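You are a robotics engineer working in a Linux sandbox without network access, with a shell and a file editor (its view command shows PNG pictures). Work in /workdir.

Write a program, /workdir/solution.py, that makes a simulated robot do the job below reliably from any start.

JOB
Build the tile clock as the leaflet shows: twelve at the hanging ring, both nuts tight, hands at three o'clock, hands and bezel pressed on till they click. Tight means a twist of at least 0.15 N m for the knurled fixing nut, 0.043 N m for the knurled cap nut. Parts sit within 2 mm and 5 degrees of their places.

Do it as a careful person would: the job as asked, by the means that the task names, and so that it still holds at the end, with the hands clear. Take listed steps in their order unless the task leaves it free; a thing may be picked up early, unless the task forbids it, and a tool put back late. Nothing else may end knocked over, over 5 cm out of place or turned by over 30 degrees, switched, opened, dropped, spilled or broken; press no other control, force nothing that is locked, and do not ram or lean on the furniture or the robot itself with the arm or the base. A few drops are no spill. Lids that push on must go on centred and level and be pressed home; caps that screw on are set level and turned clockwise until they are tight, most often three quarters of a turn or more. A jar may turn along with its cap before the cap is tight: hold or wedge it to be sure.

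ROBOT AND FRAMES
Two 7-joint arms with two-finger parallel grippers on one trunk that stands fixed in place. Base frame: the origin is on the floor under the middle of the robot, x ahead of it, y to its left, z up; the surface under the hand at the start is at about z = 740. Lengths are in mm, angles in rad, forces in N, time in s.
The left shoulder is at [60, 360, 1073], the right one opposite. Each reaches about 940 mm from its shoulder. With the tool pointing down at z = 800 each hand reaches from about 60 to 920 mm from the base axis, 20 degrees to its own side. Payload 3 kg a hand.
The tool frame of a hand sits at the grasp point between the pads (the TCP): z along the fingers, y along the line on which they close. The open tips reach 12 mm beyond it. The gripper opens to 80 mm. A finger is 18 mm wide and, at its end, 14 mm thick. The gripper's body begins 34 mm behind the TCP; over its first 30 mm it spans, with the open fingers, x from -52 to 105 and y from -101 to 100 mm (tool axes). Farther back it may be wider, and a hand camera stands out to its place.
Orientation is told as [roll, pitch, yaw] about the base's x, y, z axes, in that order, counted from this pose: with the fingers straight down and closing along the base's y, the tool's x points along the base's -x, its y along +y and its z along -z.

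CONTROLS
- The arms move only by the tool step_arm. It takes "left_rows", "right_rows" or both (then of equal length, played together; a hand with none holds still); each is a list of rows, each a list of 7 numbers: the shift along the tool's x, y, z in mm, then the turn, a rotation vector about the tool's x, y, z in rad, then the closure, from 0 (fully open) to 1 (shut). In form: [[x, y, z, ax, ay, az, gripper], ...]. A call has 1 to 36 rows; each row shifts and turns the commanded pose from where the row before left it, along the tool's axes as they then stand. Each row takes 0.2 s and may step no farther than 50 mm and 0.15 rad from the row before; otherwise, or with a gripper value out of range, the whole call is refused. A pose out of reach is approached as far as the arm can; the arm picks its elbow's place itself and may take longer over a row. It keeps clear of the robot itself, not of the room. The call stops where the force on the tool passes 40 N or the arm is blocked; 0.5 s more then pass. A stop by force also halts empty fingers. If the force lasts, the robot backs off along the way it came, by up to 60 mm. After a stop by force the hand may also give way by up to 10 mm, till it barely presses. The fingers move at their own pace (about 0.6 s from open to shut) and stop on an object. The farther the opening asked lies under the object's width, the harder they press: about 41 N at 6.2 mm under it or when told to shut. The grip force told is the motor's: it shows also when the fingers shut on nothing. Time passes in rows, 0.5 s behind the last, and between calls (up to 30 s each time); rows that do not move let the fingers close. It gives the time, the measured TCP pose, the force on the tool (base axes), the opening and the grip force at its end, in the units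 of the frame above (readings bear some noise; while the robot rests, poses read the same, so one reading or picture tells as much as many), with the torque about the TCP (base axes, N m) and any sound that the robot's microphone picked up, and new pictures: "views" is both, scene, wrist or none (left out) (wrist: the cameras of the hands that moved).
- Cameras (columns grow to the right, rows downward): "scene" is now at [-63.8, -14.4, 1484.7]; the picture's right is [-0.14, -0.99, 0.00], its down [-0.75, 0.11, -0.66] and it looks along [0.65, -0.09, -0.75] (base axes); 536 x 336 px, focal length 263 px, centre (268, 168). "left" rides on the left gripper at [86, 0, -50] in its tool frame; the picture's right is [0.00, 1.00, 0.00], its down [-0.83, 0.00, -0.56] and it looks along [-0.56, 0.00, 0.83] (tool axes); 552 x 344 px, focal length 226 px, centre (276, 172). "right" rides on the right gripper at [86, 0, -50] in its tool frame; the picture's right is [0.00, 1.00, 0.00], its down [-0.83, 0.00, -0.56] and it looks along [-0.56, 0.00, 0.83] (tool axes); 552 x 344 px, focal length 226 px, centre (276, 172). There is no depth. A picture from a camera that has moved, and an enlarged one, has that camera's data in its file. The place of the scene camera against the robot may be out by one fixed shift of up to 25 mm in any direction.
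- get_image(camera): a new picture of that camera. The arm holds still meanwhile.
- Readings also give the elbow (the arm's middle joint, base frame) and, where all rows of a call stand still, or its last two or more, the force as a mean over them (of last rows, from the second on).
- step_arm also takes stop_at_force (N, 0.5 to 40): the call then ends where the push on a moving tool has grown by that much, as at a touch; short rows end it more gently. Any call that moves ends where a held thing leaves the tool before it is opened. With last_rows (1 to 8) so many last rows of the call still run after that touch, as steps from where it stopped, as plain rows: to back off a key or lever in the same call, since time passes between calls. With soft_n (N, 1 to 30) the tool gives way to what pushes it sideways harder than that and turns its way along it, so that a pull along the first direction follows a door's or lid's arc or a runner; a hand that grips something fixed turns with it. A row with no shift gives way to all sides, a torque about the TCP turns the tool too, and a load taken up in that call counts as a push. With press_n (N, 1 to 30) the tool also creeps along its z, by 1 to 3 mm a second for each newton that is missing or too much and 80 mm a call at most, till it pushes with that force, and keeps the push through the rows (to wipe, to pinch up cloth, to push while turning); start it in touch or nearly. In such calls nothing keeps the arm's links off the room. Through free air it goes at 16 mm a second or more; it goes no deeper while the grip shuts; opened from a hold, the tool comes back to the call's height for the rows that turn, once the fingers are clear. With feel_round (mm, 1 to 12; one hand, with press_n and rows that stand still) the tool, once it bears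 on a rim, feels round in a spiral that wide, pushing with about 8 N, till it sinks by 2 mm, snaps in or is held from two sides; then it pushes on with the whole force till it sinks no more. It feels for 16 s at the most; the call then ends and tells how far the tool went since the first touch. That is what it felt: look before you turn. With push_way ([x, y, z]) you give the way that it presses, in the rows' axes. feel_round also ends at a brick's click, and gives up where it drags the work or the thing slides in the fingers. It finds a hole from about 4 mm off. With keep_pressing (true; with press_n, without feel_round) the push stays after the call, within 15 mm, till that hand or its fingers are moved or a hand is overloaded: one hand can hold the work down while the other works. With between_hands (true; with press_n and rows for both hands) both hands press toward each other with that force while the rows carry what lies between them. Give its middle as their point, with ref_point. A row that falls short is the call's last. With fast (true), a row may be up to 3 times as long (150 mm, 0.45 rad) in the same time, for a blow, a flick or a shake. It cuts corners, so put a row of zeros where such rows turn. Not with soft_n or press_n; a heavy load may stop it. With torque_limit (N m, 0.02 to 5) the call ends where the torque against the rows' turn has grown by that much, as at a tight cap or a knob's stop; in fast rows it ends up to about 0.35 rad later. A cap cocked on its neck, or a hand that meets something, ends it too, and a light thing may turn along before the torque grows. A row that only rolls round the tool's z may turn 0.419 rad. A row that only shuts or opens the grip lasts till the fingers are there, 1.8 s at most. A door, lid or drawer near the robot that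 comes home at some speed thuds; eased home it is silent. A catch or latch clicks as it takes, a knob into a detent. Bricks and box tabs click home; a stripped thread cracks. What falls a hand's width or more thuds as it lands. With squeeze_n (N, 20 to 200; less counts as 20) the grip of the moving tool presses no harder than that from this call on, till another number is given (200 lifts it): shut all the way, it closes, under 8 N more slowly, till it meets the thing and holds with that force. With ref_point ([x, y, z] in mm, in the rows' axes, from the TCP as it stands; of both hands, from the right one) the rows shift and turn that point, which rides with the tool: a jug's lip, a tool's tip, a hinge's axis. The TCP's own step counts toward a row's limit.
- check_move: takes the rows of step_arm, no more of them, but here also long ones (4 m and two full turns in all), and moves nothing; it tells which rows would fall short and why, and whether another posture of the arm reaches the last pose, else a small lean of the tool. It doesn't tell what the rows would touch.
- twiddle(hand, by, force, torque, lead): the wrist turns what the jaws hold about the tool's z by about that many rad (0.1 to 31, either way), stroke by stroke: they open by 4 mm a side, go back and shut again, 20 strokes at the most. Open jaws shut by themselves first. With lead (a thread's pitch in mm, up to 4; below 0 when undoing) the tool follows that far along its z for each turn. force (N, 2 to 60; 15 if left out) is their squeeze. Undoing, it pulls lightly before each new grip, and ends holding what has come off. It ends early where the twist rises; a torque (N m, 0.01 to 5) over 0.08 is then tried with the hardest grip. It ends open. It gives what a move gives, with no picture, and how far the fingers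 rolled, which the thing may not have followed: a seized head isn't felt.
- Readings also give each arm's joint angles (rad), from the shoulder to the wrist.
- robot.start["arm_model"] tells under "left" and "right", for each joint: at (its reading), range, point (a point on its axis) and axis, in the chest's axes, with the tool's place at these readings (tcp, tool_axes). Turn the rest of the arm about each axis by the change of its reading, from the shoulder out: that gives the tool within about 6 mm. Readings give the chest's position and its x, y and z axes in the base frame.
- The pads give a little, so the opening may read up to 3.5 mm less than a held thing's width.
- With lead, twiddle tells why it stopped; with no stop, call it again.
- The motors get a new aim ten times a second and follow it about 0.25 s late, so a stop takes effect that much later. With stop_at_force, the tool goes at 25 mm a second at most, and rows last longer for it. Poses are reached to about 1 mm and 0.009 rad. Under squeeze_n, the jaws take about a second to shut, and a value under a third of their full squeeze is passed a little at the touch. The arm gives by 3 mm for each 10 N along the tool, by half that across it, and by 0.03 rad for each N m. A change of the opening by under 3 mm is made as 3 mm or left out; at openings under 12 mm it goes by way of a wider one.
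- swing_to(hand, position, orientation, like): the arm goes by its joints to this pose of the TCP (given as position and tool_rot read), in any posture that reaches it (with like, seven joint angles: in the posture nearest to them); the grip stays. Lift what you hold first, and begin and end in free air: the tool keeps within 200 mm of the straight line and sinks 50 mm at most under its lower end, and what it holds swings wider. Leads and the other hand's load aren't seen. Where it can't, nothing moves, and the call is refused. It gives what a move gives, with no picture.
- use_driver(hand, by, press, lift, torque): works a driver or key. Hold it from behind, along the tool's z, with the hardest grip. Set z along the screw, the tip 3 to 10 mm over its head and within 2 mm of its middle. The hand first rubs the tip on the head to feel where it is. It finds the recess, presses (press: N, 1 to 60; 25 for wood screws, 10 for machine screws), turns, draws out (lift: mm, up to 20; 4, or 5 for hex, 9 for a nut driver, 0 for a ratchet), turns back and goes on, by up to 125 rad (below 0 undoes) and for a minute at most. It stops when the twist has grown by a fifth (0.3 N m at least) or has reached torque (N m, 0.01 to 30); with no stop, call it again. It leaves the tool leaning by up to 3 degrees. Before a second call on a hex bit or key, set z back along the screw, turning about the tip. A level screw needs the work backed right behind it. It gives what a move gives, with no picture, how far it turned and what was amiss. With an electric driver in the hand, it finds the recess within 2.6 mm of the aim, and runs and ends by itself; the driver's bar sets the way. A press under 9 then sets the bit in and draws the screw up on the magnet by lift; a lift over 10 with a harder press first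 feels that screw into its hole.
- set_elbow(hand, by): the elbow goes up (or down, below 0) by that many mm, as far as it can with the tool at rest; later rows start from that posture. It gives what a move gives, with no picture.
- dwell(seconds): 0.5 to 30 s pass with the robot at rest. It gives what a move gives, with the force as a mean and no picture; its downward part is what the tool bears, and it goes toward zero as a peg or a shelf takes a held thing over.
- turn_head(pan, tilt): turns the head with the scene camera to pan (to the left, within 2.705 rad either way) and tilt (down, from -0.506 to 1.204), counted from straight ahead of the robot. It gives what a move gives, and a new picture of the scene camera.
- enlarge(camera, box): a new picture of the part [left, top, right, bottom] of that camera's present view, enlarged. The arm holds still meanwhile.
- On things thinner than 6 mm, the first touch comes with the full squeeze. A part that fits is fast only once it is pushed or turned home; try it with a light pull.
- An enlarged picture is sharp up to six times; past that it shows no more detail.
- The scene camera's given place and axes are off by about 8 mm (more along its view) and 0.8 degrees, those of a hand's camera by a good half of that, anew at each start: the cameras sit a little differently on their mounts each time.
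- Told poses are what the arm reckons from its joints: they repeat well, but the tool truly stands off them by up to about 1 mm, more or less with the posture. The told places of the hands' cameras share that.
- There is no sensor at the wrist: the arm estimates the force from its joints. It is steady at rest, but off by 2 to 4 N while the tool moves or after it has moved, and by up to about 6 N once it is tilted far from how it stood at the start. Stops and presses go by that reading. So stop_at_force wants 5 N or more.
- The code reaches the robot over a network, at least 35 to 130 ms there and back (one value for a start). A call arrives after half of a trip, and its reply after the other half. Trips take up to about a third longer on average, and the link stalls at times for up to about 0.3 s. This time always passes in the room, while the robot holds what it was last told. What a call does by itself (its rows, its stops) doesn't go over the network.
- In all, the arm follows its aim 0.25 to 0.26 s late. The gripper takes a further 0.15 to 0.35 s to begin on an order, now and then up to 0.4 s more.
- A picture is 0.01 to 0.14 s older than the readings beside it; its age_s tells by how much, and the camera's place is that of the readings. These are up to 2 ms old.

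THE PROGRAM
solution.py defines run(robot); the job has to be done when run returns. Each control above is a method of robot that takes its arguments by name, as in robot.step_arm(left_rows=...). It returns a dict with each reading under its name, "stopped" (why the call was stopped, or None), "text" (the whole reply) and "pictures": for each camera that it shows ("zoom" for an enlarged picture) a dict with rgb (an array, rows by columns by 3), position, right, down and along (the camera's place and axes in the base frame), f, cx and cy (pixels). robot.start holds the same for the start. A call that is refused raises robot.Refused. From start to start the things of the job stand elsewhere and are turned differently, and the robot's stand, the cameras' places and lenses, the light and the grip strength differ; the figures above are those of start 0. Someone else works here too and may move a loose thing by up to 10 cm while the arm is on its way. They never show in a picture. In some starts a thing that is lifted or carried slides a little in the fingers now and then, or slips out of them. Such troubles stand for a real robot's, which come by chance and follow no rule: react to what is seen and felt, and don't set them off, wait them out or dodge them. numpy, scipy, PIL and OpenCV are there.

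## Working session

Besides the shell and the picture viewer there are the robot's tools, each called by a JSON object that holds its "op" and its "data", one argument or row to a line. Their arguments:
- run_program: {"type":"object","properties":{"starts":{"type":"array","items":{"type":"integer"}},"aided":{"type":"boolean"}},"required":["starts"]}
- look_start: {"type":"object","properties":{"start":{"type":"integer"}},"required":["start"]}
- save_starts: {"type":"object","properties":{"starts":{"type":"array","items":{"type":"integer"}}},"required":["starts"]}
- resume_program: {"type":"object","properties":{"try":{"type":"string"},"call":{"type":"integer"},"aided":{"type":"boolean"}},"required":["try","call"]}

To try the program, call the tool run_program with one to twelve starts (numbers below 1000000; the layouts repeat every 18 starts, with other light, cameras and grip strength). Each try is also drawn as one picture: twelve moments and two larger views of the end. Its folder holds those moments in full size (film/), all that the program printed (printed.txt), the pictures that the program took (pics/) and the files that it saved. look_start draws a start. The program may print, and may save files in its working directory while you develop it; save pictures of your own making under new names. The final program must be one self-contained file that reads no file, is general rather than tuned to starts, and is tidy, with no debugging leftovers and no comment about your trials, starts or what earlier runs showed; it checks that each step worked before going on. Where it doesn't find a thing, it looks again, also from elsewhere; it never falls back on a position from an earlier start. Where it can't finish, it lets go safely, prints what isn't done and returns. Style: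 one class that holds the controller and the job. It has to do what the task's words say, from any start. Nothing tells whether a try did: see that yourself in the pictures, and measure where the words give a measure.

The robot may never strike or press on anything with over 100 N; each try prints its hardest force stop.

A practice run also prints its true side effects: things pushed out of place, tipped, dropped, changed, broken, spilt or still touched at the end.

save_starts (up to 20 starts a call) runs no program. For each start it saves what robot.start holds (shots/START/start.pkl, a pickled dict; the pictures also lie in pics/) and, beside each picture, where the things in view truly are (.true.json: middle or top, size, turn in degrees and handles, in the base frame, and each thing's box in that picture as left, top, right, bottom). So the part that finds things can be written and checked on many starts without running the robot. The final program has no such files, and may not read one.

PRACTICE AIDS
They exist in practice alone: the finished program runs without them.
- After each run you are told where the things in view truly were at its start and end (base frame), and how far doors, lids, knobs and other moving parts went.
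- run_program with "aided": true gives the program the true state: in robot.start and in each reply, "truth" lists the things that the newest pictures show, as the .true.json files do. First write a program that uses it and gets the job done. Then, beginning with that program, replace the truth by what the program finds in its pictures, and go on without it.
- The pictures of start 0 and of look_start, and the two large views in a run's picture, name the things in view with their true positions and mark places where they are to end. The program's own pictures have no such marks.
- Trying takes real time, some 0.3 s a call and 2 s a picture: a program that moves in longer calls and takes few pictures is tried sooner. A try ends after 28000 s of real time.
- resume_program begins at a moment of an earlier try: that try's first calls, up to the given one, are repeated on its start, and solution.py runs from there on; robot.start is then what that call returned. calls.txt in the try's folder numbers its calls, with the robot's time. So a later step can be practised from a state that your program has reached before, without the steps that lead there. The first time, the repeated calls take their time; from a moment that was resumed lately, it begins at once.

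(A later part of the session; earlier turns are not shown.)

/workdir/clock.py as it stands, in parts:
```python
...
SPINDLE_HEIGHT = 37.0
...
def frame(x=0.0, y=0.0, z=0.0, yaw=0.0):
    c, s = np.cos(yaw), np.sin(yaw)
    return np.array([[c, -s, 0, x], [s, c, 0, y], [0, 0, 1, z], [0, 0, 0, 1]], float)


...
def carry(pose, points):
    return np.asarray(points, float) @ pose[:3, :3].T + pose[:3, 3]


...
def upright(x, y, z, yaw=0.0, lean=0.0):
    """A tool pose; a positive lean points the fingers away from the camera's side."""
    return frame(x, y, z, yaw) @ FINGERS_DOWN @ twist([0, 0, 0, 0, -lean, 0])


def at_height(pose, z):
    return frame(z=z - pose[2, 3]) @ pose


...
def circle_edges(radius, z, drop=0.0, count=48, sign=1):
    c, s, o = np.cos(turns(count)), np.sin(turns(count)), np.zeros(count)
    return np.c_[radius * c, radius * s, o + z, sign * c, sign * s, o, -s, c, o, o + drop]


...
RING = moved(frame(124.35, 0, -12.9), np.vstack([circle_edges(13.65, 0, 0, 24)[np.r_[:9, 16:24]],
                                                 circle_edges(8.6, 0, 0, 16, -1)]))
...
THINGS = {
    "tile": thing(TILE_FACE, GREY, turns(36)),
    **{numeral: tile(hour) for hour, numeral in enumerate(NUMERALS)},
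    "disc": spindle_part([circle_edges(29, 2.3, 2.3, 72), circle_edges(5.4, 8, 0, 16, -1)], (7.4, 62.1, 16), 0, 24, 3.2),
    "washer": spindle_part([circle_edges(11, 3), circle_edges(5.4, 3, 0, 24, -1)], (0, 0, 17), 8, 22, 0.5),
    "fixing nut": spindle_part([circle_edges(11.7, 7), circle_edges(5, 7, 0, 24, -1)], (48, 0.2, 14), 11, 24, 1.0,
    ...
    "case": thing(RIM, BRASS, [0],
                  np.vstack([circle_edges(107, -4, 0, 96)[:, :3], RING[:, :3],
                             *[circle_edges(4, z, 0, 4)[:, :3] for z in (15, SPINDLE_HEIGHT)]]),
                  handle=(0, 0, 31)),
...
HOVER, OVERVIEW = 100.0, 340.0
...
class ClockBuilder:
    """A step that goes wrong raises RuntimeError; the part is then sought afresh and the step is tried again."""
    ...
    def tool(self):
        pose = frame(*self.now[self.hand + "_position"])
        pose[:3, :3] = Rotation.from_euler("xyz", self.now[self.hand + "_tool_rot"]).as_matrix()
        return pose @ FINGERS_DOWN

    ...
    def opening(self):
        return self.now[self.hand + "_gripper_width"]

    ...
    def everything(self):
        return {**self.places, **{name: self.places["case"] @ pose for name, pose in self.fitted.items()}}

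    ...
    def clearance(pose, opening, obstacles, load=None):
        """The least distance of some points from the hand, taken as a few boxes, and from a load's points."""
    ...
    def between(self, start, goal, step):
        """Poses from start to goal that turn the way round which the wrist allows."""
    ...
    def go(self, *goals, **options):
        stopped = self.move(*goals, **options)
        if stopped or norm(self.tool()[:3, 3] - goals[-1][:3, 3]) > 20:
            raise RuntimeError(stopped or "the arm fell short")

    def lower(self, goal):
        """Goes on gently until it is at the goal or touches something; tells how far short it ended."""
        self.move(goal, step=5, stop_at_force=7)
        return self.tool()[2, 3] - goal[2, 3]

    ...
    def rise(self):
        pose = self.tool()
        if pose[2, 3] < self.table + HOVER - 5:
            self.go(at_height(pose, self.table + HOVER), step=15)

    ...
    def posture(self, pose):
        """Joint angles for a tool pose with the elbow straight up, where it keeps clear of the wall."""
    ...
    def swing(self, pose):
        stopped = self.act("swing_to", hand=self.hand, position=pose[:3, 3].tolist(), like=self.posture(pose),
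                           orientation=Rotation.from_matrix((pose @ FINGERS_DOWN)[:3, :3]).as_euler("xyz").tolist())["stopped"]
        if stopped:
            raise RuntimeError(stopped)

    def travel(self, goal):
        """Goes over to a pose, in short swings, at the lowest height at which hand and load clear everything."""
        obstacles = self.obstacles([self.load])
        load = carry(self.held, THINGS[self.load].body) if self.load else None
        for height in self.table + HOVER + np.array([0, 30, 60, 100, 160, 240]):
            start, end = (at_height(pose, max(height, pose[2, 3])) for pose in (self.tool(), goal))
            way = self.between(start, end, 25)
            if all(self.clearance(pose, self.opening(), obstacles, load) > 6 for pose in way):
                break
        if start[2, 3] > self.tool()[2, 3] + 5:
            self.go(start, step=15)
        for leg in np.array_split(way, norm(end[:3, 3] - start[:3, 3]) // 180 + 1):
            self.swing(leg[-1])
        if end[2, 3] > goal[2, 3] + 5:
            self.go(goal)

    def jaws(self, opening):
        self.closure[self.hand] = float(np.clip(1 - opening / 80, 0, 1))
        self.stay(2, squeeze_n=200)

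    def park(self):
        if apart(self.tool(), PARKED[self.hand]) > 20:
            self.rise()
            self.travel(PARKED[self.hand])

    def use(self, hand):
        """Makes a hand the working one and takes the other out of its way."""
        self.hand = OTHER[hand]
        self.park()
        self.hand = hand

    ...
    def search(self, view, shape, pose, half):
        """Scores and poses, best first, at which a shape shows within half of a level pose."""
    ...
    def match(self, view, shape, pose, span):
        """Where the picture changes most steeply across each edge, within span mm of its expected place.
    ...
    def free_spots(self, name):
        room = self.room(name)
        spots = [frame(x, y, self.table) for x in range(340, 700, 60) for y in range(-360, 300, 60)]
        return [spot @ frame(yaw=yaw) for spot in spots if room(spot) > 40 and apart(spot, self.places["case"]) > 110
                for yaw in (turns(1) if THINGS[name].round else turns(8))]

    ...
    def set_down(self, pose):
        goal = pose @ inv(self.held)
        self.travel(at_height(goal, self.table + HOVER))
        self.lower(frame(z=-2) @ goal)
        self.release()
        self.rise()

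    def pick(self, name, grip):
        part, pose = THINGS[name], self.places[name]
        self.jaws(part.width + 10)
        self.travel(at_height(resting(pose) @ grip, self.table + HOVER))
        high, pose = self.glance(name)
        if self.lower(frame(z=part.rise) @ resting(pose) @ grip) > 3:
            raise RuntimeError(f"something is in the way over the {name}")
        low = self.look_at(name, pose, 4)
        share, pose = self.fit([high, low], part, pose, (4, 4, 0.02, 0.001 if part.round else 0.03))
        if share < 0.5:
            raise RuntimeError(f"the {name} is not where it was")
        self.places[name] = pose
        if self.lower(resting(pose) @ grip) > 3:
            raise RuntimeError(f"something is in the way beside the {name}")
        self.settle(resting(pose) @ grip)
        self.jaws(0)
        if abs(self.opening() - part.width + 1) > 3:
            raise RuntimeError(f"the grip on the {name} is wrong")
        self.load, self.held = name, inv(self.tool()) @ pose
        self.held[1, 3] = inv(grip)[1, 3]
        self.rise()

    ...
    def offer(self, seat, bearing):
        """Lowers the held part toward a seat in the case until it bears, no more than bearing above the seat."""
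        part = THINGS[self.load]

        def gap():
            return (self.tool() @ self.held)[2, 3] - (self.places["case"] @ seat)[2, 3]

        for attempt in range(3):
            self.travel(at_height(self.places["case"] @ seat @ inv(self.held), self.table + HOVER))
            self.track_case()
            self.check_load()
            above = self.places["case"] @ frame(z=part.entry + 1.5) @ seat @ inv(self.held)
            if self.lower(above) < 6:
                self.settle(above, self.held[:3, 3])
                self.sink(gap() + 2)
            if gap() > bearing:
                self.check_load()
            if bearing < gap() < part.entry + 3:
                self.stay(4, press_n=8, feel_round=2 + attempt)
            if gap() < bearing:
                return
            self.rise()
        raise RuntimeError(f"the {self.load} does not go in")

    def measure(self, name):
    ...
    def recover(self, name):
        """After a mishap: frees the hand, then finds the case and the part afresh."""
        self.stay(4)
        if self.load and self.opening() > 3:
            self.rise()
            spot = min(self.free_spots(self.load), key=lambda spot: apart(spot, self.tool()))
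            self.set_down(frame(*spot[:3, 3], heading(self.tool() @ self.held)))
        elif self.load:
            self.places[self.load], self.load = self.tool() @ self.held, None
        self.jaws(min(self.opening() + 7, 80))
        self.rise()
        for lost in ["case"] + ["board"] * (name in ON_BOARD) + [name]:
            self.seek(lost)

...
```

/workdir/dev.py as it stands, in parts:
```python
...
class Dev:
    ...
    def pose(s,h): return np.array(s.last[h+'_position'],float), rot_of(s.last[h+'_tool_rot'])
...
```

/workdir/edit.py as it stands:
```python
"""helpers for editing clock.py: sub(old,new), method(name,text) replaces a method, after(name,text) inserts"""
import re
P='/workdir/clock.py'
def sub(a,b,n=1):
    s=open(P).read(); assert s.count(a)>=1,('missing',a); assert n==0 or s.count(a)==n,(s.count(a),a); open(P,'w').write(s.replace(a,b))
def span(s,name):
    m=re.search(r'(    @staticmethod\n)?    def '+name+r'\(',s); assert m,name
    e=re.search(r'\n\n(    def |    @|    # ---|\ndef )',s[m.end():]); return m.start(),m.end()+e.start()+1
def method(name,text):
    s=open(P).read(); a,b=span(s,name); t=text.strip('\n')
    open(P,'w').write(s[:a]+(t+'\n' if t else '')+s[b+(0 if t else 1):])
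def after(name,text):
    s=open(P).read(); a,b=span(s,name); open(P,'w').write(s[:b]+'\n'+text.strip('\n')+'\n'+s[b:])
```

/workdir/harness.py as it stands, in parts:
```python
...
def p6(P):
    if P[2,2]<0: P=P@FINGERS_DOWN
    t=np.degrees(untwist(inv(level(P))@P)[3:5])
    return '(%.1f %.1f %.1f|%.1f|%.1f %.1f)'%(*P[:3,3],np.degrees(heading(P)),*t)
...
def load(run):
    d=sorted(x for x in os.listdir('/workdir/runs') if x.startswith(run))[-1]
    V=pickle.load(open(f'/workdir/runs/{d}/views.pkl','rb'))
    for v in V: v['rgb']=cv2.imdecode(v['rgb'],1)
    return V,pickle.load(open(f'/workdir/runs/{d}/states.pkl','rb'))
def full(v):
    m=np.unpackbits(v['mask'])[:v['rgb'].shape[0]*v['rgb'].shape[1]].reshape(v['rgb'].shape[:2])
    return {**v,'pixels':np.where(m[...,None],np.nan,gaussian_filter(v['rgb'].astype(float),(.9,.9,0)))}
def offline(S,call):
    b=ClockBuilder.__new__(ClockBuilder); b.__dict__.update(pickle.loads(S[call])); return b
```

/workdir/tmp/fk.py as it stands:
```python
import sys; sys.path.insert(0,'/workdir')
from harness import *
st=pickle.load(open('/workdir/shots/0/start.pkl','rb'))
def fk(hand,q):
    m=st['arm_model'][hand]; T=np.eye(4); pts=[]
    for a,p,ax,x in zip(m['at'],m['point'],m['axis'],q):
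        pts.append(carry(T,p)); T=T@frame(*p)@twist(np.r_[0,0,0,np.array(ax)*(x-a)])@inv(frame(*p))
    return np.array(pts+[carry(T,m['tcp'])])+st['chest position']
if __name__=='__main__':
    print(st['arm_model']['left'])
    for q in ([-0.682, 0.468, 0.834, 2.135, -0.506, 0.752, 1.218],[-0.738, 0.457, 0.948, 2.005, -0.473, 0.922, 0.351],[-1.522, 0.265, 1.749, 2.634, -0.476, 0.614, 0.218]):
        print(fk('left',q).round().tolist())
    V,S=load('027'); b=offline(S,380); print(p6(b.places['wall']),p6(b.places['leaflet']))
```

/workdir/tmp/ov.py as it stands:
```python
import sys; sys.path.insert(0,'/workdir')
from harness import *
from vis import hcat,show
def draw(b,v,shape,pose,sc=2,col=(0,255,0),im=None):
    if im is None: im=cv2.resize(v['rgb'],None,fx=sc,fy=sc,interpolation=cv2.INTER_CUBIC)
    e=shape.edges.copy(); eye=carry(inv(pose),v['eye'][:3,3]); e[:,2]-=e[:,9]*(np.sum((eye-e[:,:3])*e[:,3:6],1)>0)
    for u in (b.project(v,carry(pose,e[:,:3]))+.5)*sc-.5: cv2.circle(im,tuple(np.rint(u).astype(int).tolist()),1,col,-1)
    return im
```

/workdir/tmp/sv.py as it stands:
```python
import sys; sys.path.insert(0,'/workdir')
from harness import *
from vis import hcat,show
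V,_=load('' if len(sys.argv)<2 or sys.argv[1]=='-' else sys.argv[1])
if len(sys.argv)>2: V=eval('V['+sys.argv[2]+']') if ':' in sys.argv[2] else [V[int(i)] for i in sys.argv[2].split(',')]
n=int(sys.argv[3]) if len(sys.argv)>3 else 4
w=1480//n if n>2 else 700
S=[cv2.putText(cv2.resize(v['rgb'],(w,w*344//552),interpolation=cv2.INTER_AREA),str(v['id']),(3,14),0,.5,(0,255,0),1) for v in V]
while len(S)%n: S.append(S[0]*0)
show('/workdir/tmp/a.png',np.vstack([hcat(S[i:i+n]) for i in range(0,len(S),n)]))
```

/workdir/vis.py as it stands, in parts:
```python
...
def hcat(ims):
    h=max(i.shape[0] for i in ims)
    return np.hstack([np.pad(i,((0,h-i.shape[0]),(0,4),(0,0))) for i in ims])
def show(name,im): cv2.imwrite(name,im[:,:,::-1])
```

{"op": "run_program", "data": {
  "starts": [0]
}}

```text
start 0: the program ran to its end; ended at 625 s after 538 calls; force stops 0; side effects: none; picture: runs/030_start0/film.png
truly, at the start (base frame, mm): round walnut clock case middle [574.0, -77.0, 770.0], turned -97.0 degrees; hour one tile middle [549.0, -252.0, 745.0], turned -66.0 degrees; hour two tile middle [512.0, -338.0, 745.0], turned -39.0 degrees; hour three tile middle [767.0, -30.0, 745.0], turned -116.0 degrees; hour four tile middle [649.0, -255.0, 745.0], turned -110.0 degrees; hour five tile middle [716.0, -389.0, 745.0], turned -154.0 degrees; hour six tile middle [682.0, 110.0, 745.0], turned 139.0 degrees; hour seven tile middle [775.0, -158.0, 745.0], turned -83.0 degrees; hour eight tile middle [815.0, 240.0, 745.0], turned -103.0 degrees; hour nine tile middle [611.0, -352.0, 745.0], turned -71.0 degrees; hour ten tile middle [567.0, 131.0, 745.0], turned -56.0 degrees; hour eleven tile middle [456.0, 100.0, 745.0], turned 19.0 degrees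; hour twelve tile middle [645.0, 237.0, 745.0], turned 84.0 degrees; blue centre disc middle [522.0, 375.0, 760.0], turned -86.0 degrees; thick steel washer middle [519.0, 313.0, 758.0], turned -86.0 degrees; knurled fixing nut middle [567.0, 316.0, 757.0], turned -86.0 degrees
truly, at the end (base frame, mm): round walnut clock case middle [574.0, -77.0, 770.0], turned -97.0 degrees; hour one tile middle [610.0, -114.0, 765.0], turned -127.0 degrees; hour two tile middle [584.0, -135.0, 765.0], turned -157.0 degrees; hour three tile middle [550.0, -139.0, 765.0], turned 173.0 degrees; hour four tile middle [519.0, -127.0, 765.0], turned 143.0 degrees; hour five tile middle [499.0, -100.0, 765.0], turned 113.0 degrees; hour six tile middle [494.0, -67.0, 765.0], turned 83.0 degrees; hour seven tile middle [507.0, -36.0, 765.0], turned 53.0 degrees; hour eight tile middle [533.0, -15.0, 765.0], turned 23.0 degrees; hour nine tile middle [567.0, -11.0, 765.0], turned -7.0 degrees; hour ten tile middle [598.0, -23.0, 765.0], turned -37.0 degrees; hour eleven tile middle [658.0, -29.0, 761.0], turned -64.0 degrees; hour twelve tile middle [622.0, -83.0, 765.0], turned -97.0 degrees; blue centre disc middle [522.0, 375.0, 760.0], turned -86.0 degrees; thick steel washer middle [519.0, 313.0, 758.0], turned -86.0 degrees; knurled fixing nut middle [567.0, 316.0, 757.0], turned -86.0 degrees
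fitted 11 calls 538 real 462
```

```bash
cd /workdir && cat > tmp/lg.sh <<'EOF'
# brief log: lg.sh [run prefix] [width]
d=$(ls -d /workdir/runs/${1}* | tail -1)
grep -E 'EXC|mount|install|step_arm|twiddle|->.*\[[0-9]|!!|Error|END|slide |recover|set_down|^[a-zA-Z]' $d/log.txt | grep -v 'recognise\|as much as was asked.*heard None' | sed -e 's/| heard None *$//' -e "s/step_arm {'stop_at_force': 7}/stop/" -e 's/row [0-9]* (\(left\|right\) hand): //' -e 's/^ *//' | cut -c1-${2:-150} | awk '/^->/{printf " %s",$0; next} {printf "\n%s",$0}'; echo
EOF
bash tmp/lg.sh
```

```text
mount [ 0.35  1.61 -6.22 -0.    0.08 -0.07] (558.4 -74.8 763.9|-6.9|0.0 0.0)
mount [-0.86  2.4  -5.79  0.19  0.12 -0.05] (558.4 -74.5 763.3|-6.9|0.0 0.0)
#83 t81 r54 R install XII -> [0.96 (65.0 -0.0 -4.5|-0.2|-0.1 0.0)]
#112 t118 r84 L install III
#112 t118 r84 L slide III (727.0 -29.6 739.6|-25.9|-0.1 -0.3) -> [0.84 (-0.2 -64.8 -3.6|-90.2|0.2 -0.0)]
#145 t167 r115 R install VI -> [0.96 (-65.0 -0.4 -4.0|-179.9|0.1 0.0)]
#173 t202 r138 L install IX -> [0.81 (0.5 65.2 -3.5|90.0|0.2 -0.1)]
#199 t236 r160 R install I -> [1.00 (56.1 -32.6 -3.6|-29.8|0.5 -0.1)]
#222 t263 r181 R install II -> [0.80 (32.3 -56.4 -4.0|-59.9|0.3 -0.0)]
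#242 t290 r199 R install IIII -> [0.92 (-32.0 -56.1 -3.7|-120.0|0.3 -0.0)]
#263 t316 r218 R install V -> [0.97 (-55.7 -32.7 -4.3|-149.8|0.2 0.1)]
#286 t345 r239 R install VII
#286 t345 r240 R slide VII (729.5 -175.8 739.6|7.6|-0.4 -0.1) -> [0.86 (-56.0 32.6 -3.6|150.0|-0.2 0.1)]
#320 t392 r269 R install VIII -> [0.87 (-32.2 56.2 -3.5|120.4|0.0 -0.1)]
#345 t427 r295 L install X -> [0.98 (32.8 56.9 -3.2|60.2|-0.3 -0.2)]
#368 t454 r317 L install XI
!! travel stopped (left hand): the held thing left the tool; the commanded pose is now the measured one (618.9 -49.8 839.6|-66.8|-0.3 -0.0) [0.613, 0.
XI: stopped (left hand): the held thing left the tool; the commanded pose is now the measured one
#380 t472 r331 L recover XI
#395 t488 r341 R install XI
!! pick something is in the way beside the XI (629.8 -47.8 786.0|119.7|-5.3 0.9) [0.482, 0.696, 0.019, 1.873, -0.056, 0.48, -1.543]
XI: something is in the way beside the XI
#401 t496 r347 R recover XI
#412 t508 r356 R install XI
!! pick something is in the way beside the XI (630.7 -47.7 786.3|120.0|-5.1 0.7) [0.478, 0.698, 0.023, 1.868, -0.051, 0.487, -1.555]
XI: something is in the way beside the XI
#418 t517 r361 R recover XI
#429 t528 r371 R install XI
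#429 t528 r371 R slide XI (636.7 -39.5 766.0|29.6|-0.7 -4.6)
#438 t541 r381 R slide XI (663.2 -27.7 765.1|30.7|-0.8 -4.7)
!! glance the XI is not where it was (665.6 -26.5 839.5|120.9|-0.1 -0.1) [0.461, 0.723, 0.049, 1.623, -0.042, 0.796, -1.583]
XI: the XI is not where it was
#447 t553 r390 R recover XI
!! find not found: XI (540.4 300.1 1080.0|-0.1|-0.2 0.2) [0.124, -0.194, 0.0, 2.265, 0.003, 1.072, 0.12]
XI: not found: XI
END calls 538 views 193 real 462 fitted 11
```

```bash
cd /workdir && awk '/#368 .*install XI$/,/#447/' runs/030_start0/log.txt | grep -v 'travel (\|read\|release\|fetch' | sed -e 's/ q \[.*//' -e 's/| row.*//' -e "s/step_arm {'stop_at_force': 7}/stop/" | cut -c1-130 | sed -n '8,48p'; python3 - <<'EOF'
import sys; sys.path.insert(0,'/workdir')
from harness import *
V,S=load('030'); print([(v['id'],v['call']) for v in V if 378<v['call']<460])
EOF
```

```text
    lower (455.7 100.7 756.9|19.0|0.0 0.0) -> 0.66
    settle (456.0 101.0 756.5|19.2|-0.3 -0.3) err [ 0.34  0.28 -0.44]
    held (-0.5 0.0 -16.7|89.9|0.0 -0.2) w 48.70 41.70
   #378 t468 r328 L offer (56.3 32.5 -4.0|30.0|0.0 0.0) 1.50
     #380 swing_to {'position': [618.4521235805049, -49.652743662334146, 839.3152256715213], 'like': [np.float64(0.631985602249624
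     !! travel stopped (left hand): the held thing left the tool; the commanded pose is now the measured one (618.9 -49.8 839.6|-6
XI: stopped (left hand): the held thing left the tool; the commanded pose is now the measured one
 #380 t472 r331 L recover XI
  #382 t474 r332 L seek case
   #389 t484 r336 R scan [case] False
    #390 t484 r337 R recognise case (556.3 -75.3 763.9|-0.0|0.0 0.0) False
       fit [v117] case 0.79 (558.8 -74.5 764.1|0.0|-0.0 0.0) d (2.5 0.8 0.2|0.0|-0.0 0.0)
       fit [v117] case 0.79 (558.8 -74.5 764.1|0.0|-0.0 0.0) d (2.5 0.8 0.2|0.0|-0.0 0.0)
      fit [v117] shape 0.90 (558.8 -74.5 764.1|-6.8|-0.0 -0.0) d (0.0 -0.0 -0.0|0.2|-0.0 -0.0)
      fit [v117] shape 0.48 (558.8 -74.5 764.1|-10.4|-0.0 0.0) d (0.0 0.0 0.0|-0.5|-0.0 0.0)
      fit [v117] shape 0.90 (558.8 -74.5 764.1|-6.8|-0.0 -0.0) d (0.0 -0.0 -0.0|-2.6|-0.0 -0.0)
     -> case
    -> []
  #391 t484 r338 R seek XI
   #393 t488 r340 R scan [XI] True
    #394 t488 r341 R recognise tile (628.4 -47.5 769.9|30.0|0.0 0.0) True
      fit [v119] tile 1.00 (629.3 -47.8 766.5|29.6|-0.8 -4.7) d (0.6 -0.7 -3.4|-0.4|-0.8 -4.7)
      fit [v119] tile 1.00 (629.3 -47.8 766.5|29.6|-0.8 -4.7) d (0.6 -0.7 -3.4|-0.4|-0.8 -4.7)
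     -> XI
    -> []
 #395 t488 r341 R install XI
   #395 t488 r341 R pick XI (0.0 0.0 17.0|90.0|0.0 0.0)
    #397 t492 r343 R glance XI
      fit [v120] XI 0.73 (632.2 -48.1 766.2|30.0|-1.0 -4.8) d (2.3 -1.7 -0.5|0.4|-0.1 -0.1)
      fit [v120] XI 0.53 (632.7 -48.1 766.2|33.9|-0.1 -0.0) d (-0.2 1.1 -0.3|4.3|-0.1 -0.0)
    lower (630.8 -48.6 793.2|120.0|-4.8 1.0) -> 0.24
    fit [v120 v121] XI 0.83 (631.9 -45.7 763.2|29.7|-0.6 -6.0) d (0.7 2.3 -3.0|-0.3|0.3 -1.2)
     #401 stop (629.8 -47.8 786.0|119.7|-5.3 0.9) F [-0.1, 0.5, 2.6] w 59.70 
    lower (630.2 -46.4 780.1|119.8|-6.0 0.6) -> 5.89
    !! pick something is in the way beside the XI (629.8 -47.8 786.0|119.7|-5.3 0.9) [0.482, 0.696, 0.019, 1.873, -0.056, 0.48, -1
XI: something is in the way beside the XI
 #401 t496 r347 R recover XI
  #404 t500 r350 R seek case
   #406 t505 r352 R scan [case] False
    #407 t505 r352 R recognise case (556.3 -75.1 763.9|-0.0|0.0 0.0) False
       fit [v123] case 0.81 (558.3 -74.7 764.0|-0.0|-0.0 -0.0) d (2.0 0.4 0.1|-0.0|-0.0 -0.0)
[(116, 390), (117, 391), (118, 394), (119, 395), (120, 398), (121, 400), (122, 407), (123, 408), (124, 411), (125, 412), (126, 415), (127, 417), (128, 424), (129, 425), (130, 428), (131, 429), (132, 432), (133, 438), (134, 441), (135, 447), (136, 453), (137, 454), (138, 457), (139, 458), (140, 459)]
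```

```bash
cd /workdir && python3 tmp/sv.py 030 117,119,120,121,133,135,137,139,140 3
```

```text
(no output)
```

View /workdir/tmp/a.png

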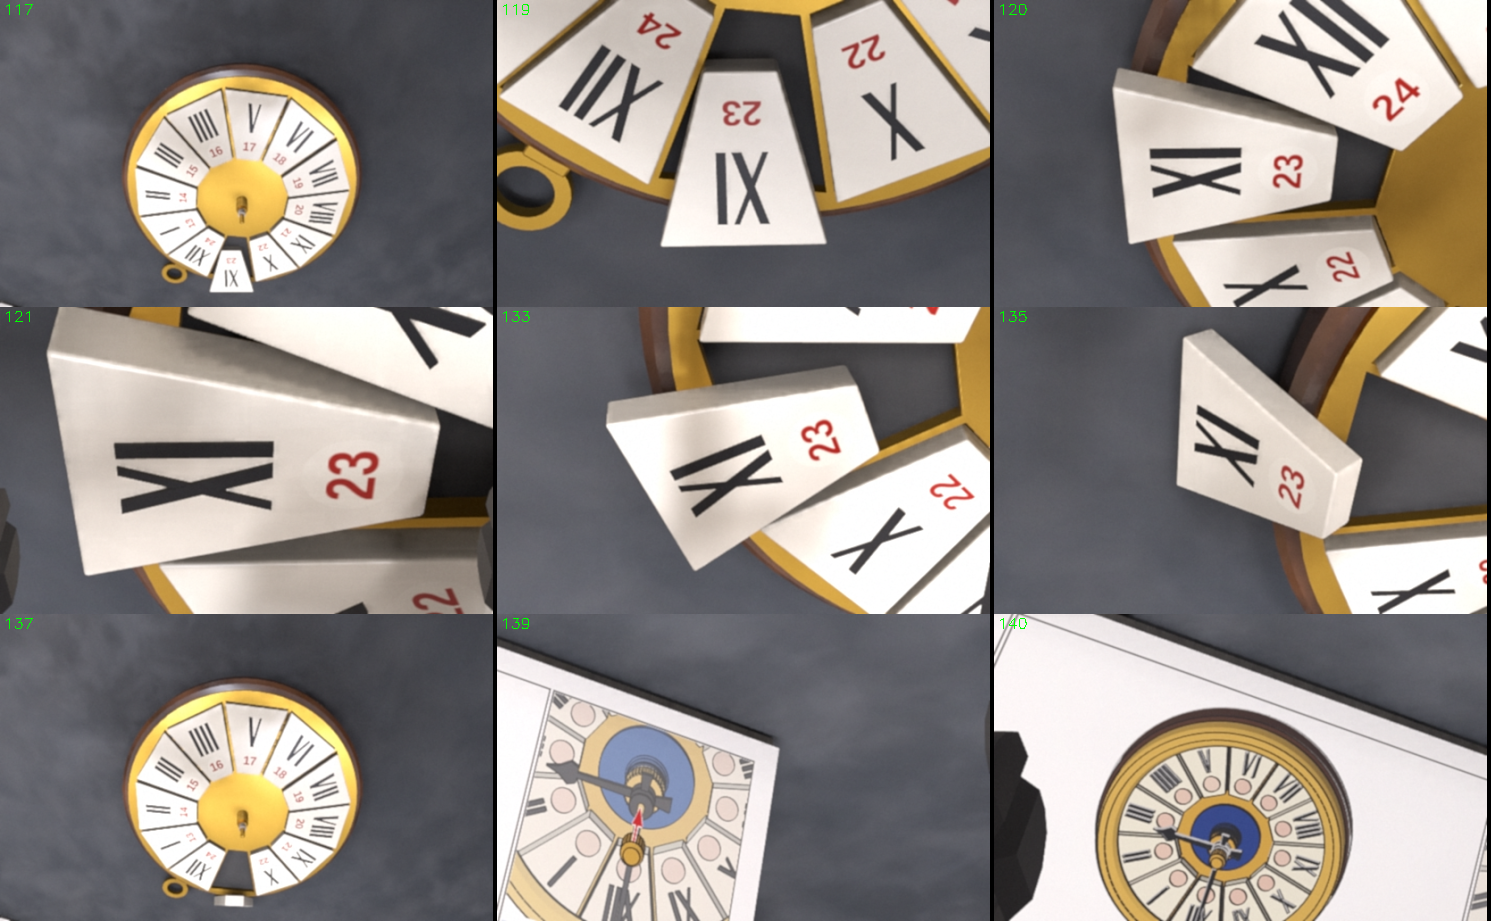

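```bash
cd /workdir
cat > tmp/e.py <<'EOF'
import sys; sys.path.insert(0,'/workdir')
from edit import *
method('travel','''
    def travel(self, goal):
        """Takes the empty hand over to a pose, in short swings, at the lowest height that clears everything."""
        obstacles = self.obstacles()
        for height in self.table + HOVER + np.array([0, 30, 60, 100, 160, 240]):
            start, end = (at_height(pose, max(height, pose[2, 3])) for pose in (self.tool(), goal))
            way = self.between(start, end, 25)
            if all(self.clearance(pose, self.opening(), obstacles) > 6 for pose in way):
                break
        if start[2, 3] > self.tool()[2, 3] + 5:
            self.go(start, step=15)
        for leg in np.array_split(way, norm(end[:3, 3] - start[:3, 3]) // 180 + 1):
            self.swing(leg[-1])
        if end[2, 3] > goal[2, 3] + 5:
            self.go(goal)

    def convey(self, goal):
        """Carries the load to above a pose, low over whatever lies below it, so that it has not far to fall."""
        start, obstacles, body = self.tool(), self.obstacles([self.load]), THINGS[self.load].body
        load = carry(self.held, np.vstack([body, body * [1, 1, 0]]))

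        def lowest(pose):
            z = self.table + 160
            while z > min(start[2, 3], self.table + 50) and self.clearance(at_height(pose, z - 2), self.opening(), obstacles, load) > 6:
                z -= 2
            return z

        way = [start] + self.between(start, at_height(goal, start[2, 3]), 20)
        self.go(*map(at_height, way, maximum_filter([lowest(pose) for pose in way], 3)), step=25)
''')
sub('''        self.travel(at_height(goal, self.table + HOVER))
        self.lower(frame(z=-2) @ goal)''','''        self.convey(goal)
        self.lower(frame(z=-2) @ goal)''')
sub('''        self.held[1, 3] = inv(grip)[1, 3]
        self.rise()''','''        self.held[1, 3] = inv(grip)[1, 3]
        self.go(frame(z=part.rise) @ self.tool(), step=8)''')
sub('''            self.travel(at_height(self.places["case"] @ seat @ inv(self.held), self.table + HOVER))
''','''            self.convey(self.places["case"] @ seat @ inv(self.held))
''')
sub('''                return
            self.rise()
        raise RuntimeError(f"the {self.load} does not go in")''','''                return
        raise RuntimeError(f"the {self.load} does not go in")''')
sub('''            self.rise()
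            spot = min(self.free_spots''','''            spot = min(self.free_spots''')
sub('''                  np.vstack([circle_edges(107, -4, 0, 96)[:, :3], RING[:, :3],
                             *[circle_edges(4, z, 0, 4)[:, :3] for z in (15, SPINDLE_HEIGHT)]]),''','''                  np.vstack([circle_edges(107, -4, 0, 96), RING, *[circle_edges(r, 0, 0, r // 2) for r in range(20, 101, 16)],
                             *[circle_edges(r, z, 0, 8) for r, z in ((5, 8), (5, 16), (3, 25), (2, SPINDLE_HEIGHT))]])[:, :3],''')
sub('''for y in range(-360, 300, 60)]''','''for y in range(-360, 200, 60)]''')
EOF
python3 tmp/e.py; python3 - <<'EOF'
import sys; sys.path.insert(0,'/workdir/tmp')
from fk import *
b=ClockBuilder.__new__(ClockBuilder); b.hand='left'
for q0,yaw in (([-0.33,0.99,1.13,1.95,-1.1,1.0,-1.41],0),([-0.55, 0.703, 0.97,2.13,-0.7,0.75,0.03],0),([-0.682, 0.468, 0.834, 2.135, -0.506, 0.752, 1.218],0)):
    p=fk('left',q0)[-1]
    for dp in ([0,0,0],[0,150,0],[-100,100,100]):
        q1=b.posture(upright(*(p+dp),0)); q1[6]=q0[6]
        P=np.array([fk('left',np.array(q0)*(1-t)+np.array(q1)*t)[-1]-p-t*np.array(dp) for t in np.linspace(0,1,9)]); print(P[4],end=' ')
    print()
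EOF
```

```text
[-59.13  10.47 -78.15] [-62.22  -3.45 -75.91] [-42.39  17.57 -74.98] 
[-26.86   1.94 -46.24] [-23.3   -3.81 -46.39] [-13.85  18.74 -44.04] 
[-10.06  -1.33 -23.35] [ -4.81  -2.69 -23.38] [ -3.03  15.42 -22.53] 
```

{"op": "run_program", "data": {
  "starts": [1]
}}

```text
start 1: the program ran to its end; ended at 872 s after 661 calls; force stops 0; side effects: none; picture: runs/031_start1/film.png
truly, at the start (base frame, mm): round walnut clock case middle [646.0, -73.0, 770.0], turned -83.0 degrees; hour one tile middle [466.0, -128.0, 745.0], turned -72.0 degrees; hour two tile middle [447.0, -288.0, 745.0], turned -82.0 degrees; hour three tile middle [634.0, 131.0, 745.0], turned -96.0 degrees; hour four tile middle [650.0, -244.0, 745.0], turned -111.0 degrees; hour five tile middle [774.0, -377.0, 745.0], turned 84.0 degrees; hour six tile middle [723.0, 102.0, 745.0], turned -56.0 degrees; hour seven tile middle [741.0, -245.0, 745.0], turned -84.0 degrees; hour eight tile middle [781.0, 213.0, 745.0], turned -91.0 degrees; hour nine tile middle [643.0, -359.0, 745.0], turned 162.0 degrees; hour ten tile middle [462.0, 197.0, 745.0], turned -158.0 degrees; hour eleven tile middle [448.0, 40.0, 745.0], turned -88.0 degrees; hour twelve tile middle [595.0, 216.0, 745.0], turned -12.0 degrees; blue centre disc middle [513.0, 378.0, 760.0], turned -79.0 degrees; thick steel washer middle [517.0, 315.0, 758.0], turned -79.0 degrees; knurled fixing nut middle [564.0, 325.0, 757.0], turned -79.0 degrees
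truly, at the end (base frame, mm): round walnut clock case middle [645.0, -75.0, 770.0], turned -83.0 degrees; hour one tile middle [690.0, -102.0, 765.0], turned -113.0 degrees; hour two tile middle [669.0, -128.0, 765.0], turned -143.0 degrees; hour three tile middle [637.0, -141.0, 765.0], turned -173.0 degrees; hour four tile middle [604.0, -136.0, 765.0], turned 157.0 degrees; hour five tile middle [578.0, -115.0, 765.0], turned 127.0 degrees; hour six tile middle [565.0, -85.0, 765.0], turned 97.0 degrees; hour seven tile middle [569.0, -51.0, 765.0], turned 67.0 degrees; hour eight tile middle [591.0, -25.0, 765.0], turned 37.0 degrees; hour nine tile middle [622.0, -12.0, 765.0], turned 7.0 degrees; hour ten tile middle [655.0, -16.0, 765.0], turned -23.0 degrees; hour eleven tile middle [681.0, -37.0, 765.0], turned -53.0 degrees; hour twelve tile middle [694.0, -69.0, 765.0], turned -83.0 degrees; blue centre disc middle [629.0, -77.0, 768.0], turned -147.0 degrees; thick steel washer middle [524.0, 336.0, 755.0], turned -81.0 degrees; knurled fixing nut middle [566.0, 329.0, 757.0], turned -79.0 degrees
fitted 13 calls 661 real 652
```

```bash
cd /workdir && bash tmp/lg.sh
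```

```text
mount [-0.86  1.02 -1.28  0.    0.3   0.16] (631.1 -74.5 763.9|6.9|0.0 0.0)
mount [ 1.49  4.91 -2.27  0.1   0.01  0.05] (630.5 -75.3 764.8|7.1|0.0 0.0)
#78 t84 r61 R install XII -> [0.91 (65.3 -0.4 -3.4|-0.3|-0.1 0.1)]
#103 t117 r82 L install III -> [0.83 (-0.3 -64.7 -3.1|-89.9|0.2 -0.1)]
#127 t152 r107 R install VI
#141 t175 r121 L set_down (340.0 -60.0 739.9|-90.0|0.0 0.0) -> [0.81 (-65.1 0.0 -3.8|-179.6|0.1 -0.0)]
#163 t211 r148 L install IX -> [0.82 (0.7 65.5 -3.4|90.4|0.1 -0.0)]
#189 t247 r176 R install I -> [0.75 (56.5 -33.0 -3.3|-29.5|0.3 -0.1)]
#207 t271 r193 R install II -> [0.80 (32.1 -56.4 -3.4|-59.8|0.2 -0.1)]
#228 t298 r214 R install IIII -> [0.91 (-32.7 -55.9 -3.4|-119.8|0.2 -0.1)]
#248 t324 r233 R install V
#267 step_arm {'press_n': 8, 'feel_round': 2} (578.4 -115.2 777.5|126.7|-1.1 0.2) F [-1.8, -2.3, 1.2] w 49.00 | it sank and bears again, or is held fr -> [0.94 (-56.4 -32.5 -3.4|-150.2|-0.2 -0.1)]
#271 t358 r259 R install VII
!! pick the VII is not where it was (742.1 -244.6 768.3|-84.6|0.1 -0.1) [0.188, 0.862, -0.024, 1.581, 0.026, 0.696, 1.63]
VII: the VII is not where it was
#277 t369 r265 R recover VII
#290 t384 r275 R install VII -> [0.85 (-57.2 33.3 -3.2|149.8|-0.1 0.0)]
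#311 t411 r294 R install VIII -> [0.95 (-31.8 56.8 -3.4|120.0|0.2 -0.1)]
#334 t449 r322 L install X -> [0.98 (31.9 57.2 -3.6|60.3|-0.3 -0.1)]
#358 t479 r345 L install XI -> [0.81 (56.5 32.7 -3.2|30.0|0.1 -0.1)]
#386 t516 r370 R install disc -> [0.78 (-0.2 -0.3 0.3|0.0|0.0 -0.1)]
#412 t551 r393 L install washer
#422 step_arm {} (516.3 314.9 775.5|-18.4|-0.3 -0.2) F [1.6, -1.4, 0.9] w 0.00 | the held thing left the tool; the commanded pose is now the measured 
!! pick the grip on the washer is wrong (516.3 314.9 775.5|-18.4|-0.3 -0.2) [0.082, 0.387, 0.014, 2.506, 0.003, 0.246, -0.229]
washer: the grip on the washer is wrong
#422 t564 r401 L recover washer
!! find not found: case (540.7 299.9 1081.2|-0.0|-0.1 0.0) [0.127, -0.195, -0.003, 2.264, 0.002, 1.073, 0.124]
washer: not found: case
#483 t641 r465 L recover washer
!! find not found: case (540.5 300.1 1080.8|-0.0|-0.1 0.0) [0.129, -0.195, -0.005, 2.265, 0.0, 1.072, 0.124]
washer: not found: case
#542 t715 r527 L recover washer
!! find not found: case (540.3 299.8 1080.4|-0.1|-0.2 0.1) [0.131, -0.195, -0.007, 2.265, 0.002, 1.073, 0.122]
washer: not found: case
#602 t794 r588 L recover washer
!! find not found: case (540.2 300.4 1080.9|-0.0|-0.1 0.0) [0.136, -0.197, -0.012, 2.265, 0.0, 1.073, 0.124]
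washer: not found: case
END calls 661 views 235 real 652 fitted 13
```

```bash
cd /workdir && cat > tmp/seg.sh <<'EOF'
# seg.sh run fromcall tocall : detailed log between two call numbers
d=$(ls -d /workdir/runs/${1}* | tail -1)
awk -v a=$2 -v b=$3 '{if(match($0,/#[0-9]+/)) c=substr($0,RSTART+1,RLENGTH-1)+0} c>=a&&c<=b' $d/log.txt | grep -v 'travel (\|read v\|release\|fetch\|track_case\|check_load\|glance\|sink' | sed -e 's/ q \[.*//' -e 's/| row [0-9]* ([a-z]* hand): the force on the tool changed by as much as was asked.*| heard/|/' -e "s/step_arm {'stop_at_force': 7}/stop/" -e 's/^ *//' -e 's/ d (.*//' | uniq | cut -c1-${4:-140}
EOF
bash tmp/seg.sh 031 386 432; python3 - <<'EOF'
import sys; sys.path.insert(0,'/workdir')
from harness import *
V,S=load('031'); print([(v['id'],v['call']) for v in V if 386<v['call']<440]); b=offline(S,386); print([(n,p6(p)) for n,p in b.places.items()])
EOF
```

```text
#386 t516 r370 R install disc
#390 t522 r373 L pick disc (0.0 0.0 15.2|-30.0|0.0 0.0)
fit [v122] disc 0.82 (512.4 377.4 757.1|11.6|0.2 0.1)
fit [v122] disc 0.83 (512.4 377.4 757.1|11.6|0.0 0.1)
lower (512.4 377.4 788.3|-18.4|0.0 0.0) -> 1.15
fit [v122 v123] disc 0.83 (512.3 377.5 757.3|11.6|0.0 0.3)
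lower (512.3 377.5 772.5|-18.4|0.0 0.0) -> -0.38
settle (512.7 377.8 772.1|-18.3|-0.1 0.1) err [ 0.37  0.32 -0.38]
held (-0.2 0.0 -14.6|29.8|0.0 0.1) w 21.80 33.10
#402 t537 r380 L offer (-0.0 0.0 0.0|-60.0|0.0 0.0) 1.50
#402 t537 r380 L convey (629.6 -76.1 778.2|-82.7|0.0 -0.1)
fit [v124] shape 0.86 (629.3 -76.6 764.6|7.4|-0.0 -0.0)
fit [v125] disc 0.96 (629.0 -76.3 806.6|-52.6|0.5 -0.3)
fit [v125] disc 0.96 (629.0 -76.3 806.5|-52.6|0.4 -0.3)
fit [v125] disc 0.26 (629.2 -76.0 800.4|-52.6|0.4 -0.6)
held (0.0 -0.2 -14.7|29.8|0.1 0.1) w 21.80 33.20
lower (629.5 -76.5 800.9|-82.5|-0.0 -0.1) -> 0.94
settle (629.1 -76.8 801.1|-82.5|0.0 0.1) err [-0.39 -0.33  0.24]
#408 stop (629.4 -77.3 779.8|-82.5|0.0 0.1) F [1.9, 0.2, 0.7] w 21.40 | None 
lower (629.1 -76.8 777.4|-82.5|0.0 0.1) -> 2.43
#409 t549 r392 L measure disc
fit [v126] shape 0.86 (629.3 -76.4 764.8|7.4|-0.0 -0.0)
fit [v127] disc 0.78 (629.1 -76.8 765.0|7.4|0.0 -0.1)
-> [0.78 (-0.2 -0.3 0.3|0.0|0.0 -0.1)]
#412 t551 r393 L install washer
#412 t551 r393 L pick washer (0.0 0.0 12.5|-30.0|0.0 0.0)
fit [v128] washer 0.93 (516.3 315.8 757.8|11.6|0.2 -0.0)
fit [v128] washer 0.93 (516.3 315.7 757.8|11.6|0.0 0.1)
lower (516.3 315.8 786.3|-18.4|0.0 0.0) -> -0.21
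fit [v128 v129] washer 0.79 (515.6 315.8 759.1|11.6|0.4 0.5)
lower (515.6 315.8 771.6|-18.4|0.0 0.0) -> 0.14
settle (515.8 316.1 771.7|-18.4|-0.4 -0.2) err [0.15 0.28 0.14]
#422 step_arm {} (516.3 314.9 775.5|-18.4|-0.3 -0.2) F [1.6, -1.4, 0.9] w 0.00 | row 2 (left hand): the held thing left the tool; the comman
!! pick the grip on the washer is wrong (516.3 314.9 775.5|-18.4|-0.3 -0.2) [0.082, 0.387, 0.014, 2.506, 0.003, 0.246, -0.229]
washer: the grip on the washer is wrong
#422 t564 r401 L recover washer
#425 t568 r405 L seek case
#431 t577 r409 R scan [case] False
-> [case]
[(122, 394), (123, 396), (124, 404), (125, 405), (126, 411), (127, 412), (128, 417), (129, 419), (130, 432), (131, 434), (132, 436)]
[('case', '(629.6 -75.9 763.6|7.2|0.0 0.0)'), ('leaflet', '(823.0 -68.0 740.8|2.3|0.0 0.0)'), ('disc', '(511.9 377.1 757.3|11.6|0.2 -0.1)'), ('washer', '(517.1 314.8 758.1|11.6|0.2 -0.1)'), ('fixing nut', '(564.1 324.6 755.2|11.6|0.2 -0.1)'), ('hour hand', '(583.7 406.4 759.5|11.6|0.2 -0.1)'), ('minute hand', '(611.2 373.3 759.4|11.6|0.2 -0.1)'), ('cap nut', '(609.1 334.0 754.8|11.6|0.2 -0.1)'), ('board', '(517.1 314.8 741.1|11.6|0.2 -0.1)'), ('wall', '(600.0 554.0 740.8|92.3|0.0 0.0)'), ('bezel', '(568.3 -528.1 740.0|-0.0|-0.1 -0.0)')]
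```

```bash
cd /workdir && cat > tmp/o.py <<'EOF'
import sys; sys.path.insert(0,'/workdir/tmp')
from ov import *
V,S=load('031'); b=offline(S,417)
ims=[draw(b,V[128],THINGS['washer'],frame(515.6,315.8,759.1),1),draw(b,V[129],THINGS['washer'],frame(515.6,315.8,759.1),1)]
row=hcat(ims+[V[130]['rgb']]); row2=hcat([V[i]['rgb'] for i in (124,125,127)])
show('tmp/a.png',np.vstack([row,row2]))
for i in (122,123): print(b.fit([full(V[i])],THINGS['disc'],frame(512.3,377.5,757.3),(4,4,.02,.001))[0])
for i in (128,129):
  for z in (756,757,758,759): 
    r=b.fit([full(V[i])],THINGS['washer'],frame(516,315.8,z),(4,.1,.005,.001)); print(i,r[0],p6(r[1]))
v=full(V[130]); print([(s,p6(p)) for s,p in b.search(v,THINGS['case'],frame(600,-80,764),300)[:3]])
EOF
python3 tmp/o.py
```

```text
0.875
0.9864864864864865
128 1.0 (517.3 315.4 756.0|-0.0|-0.0 -0.1)
128 0.9722222222222222 (516.7 315.6 757.0|-0.0|0.0 0.0)
128 0.9166666666666666 (516.2 315.8 758.0|-0.0|0.0 0.1)
128 0.8055555555555556 (515.7 316.0 759.0|-0.0|0.0 0.1)
129 0.7222222222222222 (518.9 314.4 756.0|-0.0|-0.0 -0.1)
129 1.0 (517.7 314.8 757.0|-0.0|-0.0 -0.1)
129 0.9444444444444444 (516.7 315.2 758.0|-0.0|-0.0 -0.0)
129 0.8611111111111112 (515.8 315.6 759.0|-0.0|0.0 0.1)
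[(np.float32(0.9028059), '(630.0 -77.0 764.0|-0.0|0.0 0.0)'), (np.float32(0.40484923), '(891.0 10.0 764.0|-0.0|0.0 0.0)'), (np.float32(0.27004734), '(894.0 -110.0 764.0|-0.0|0.0 0.0)')]
```

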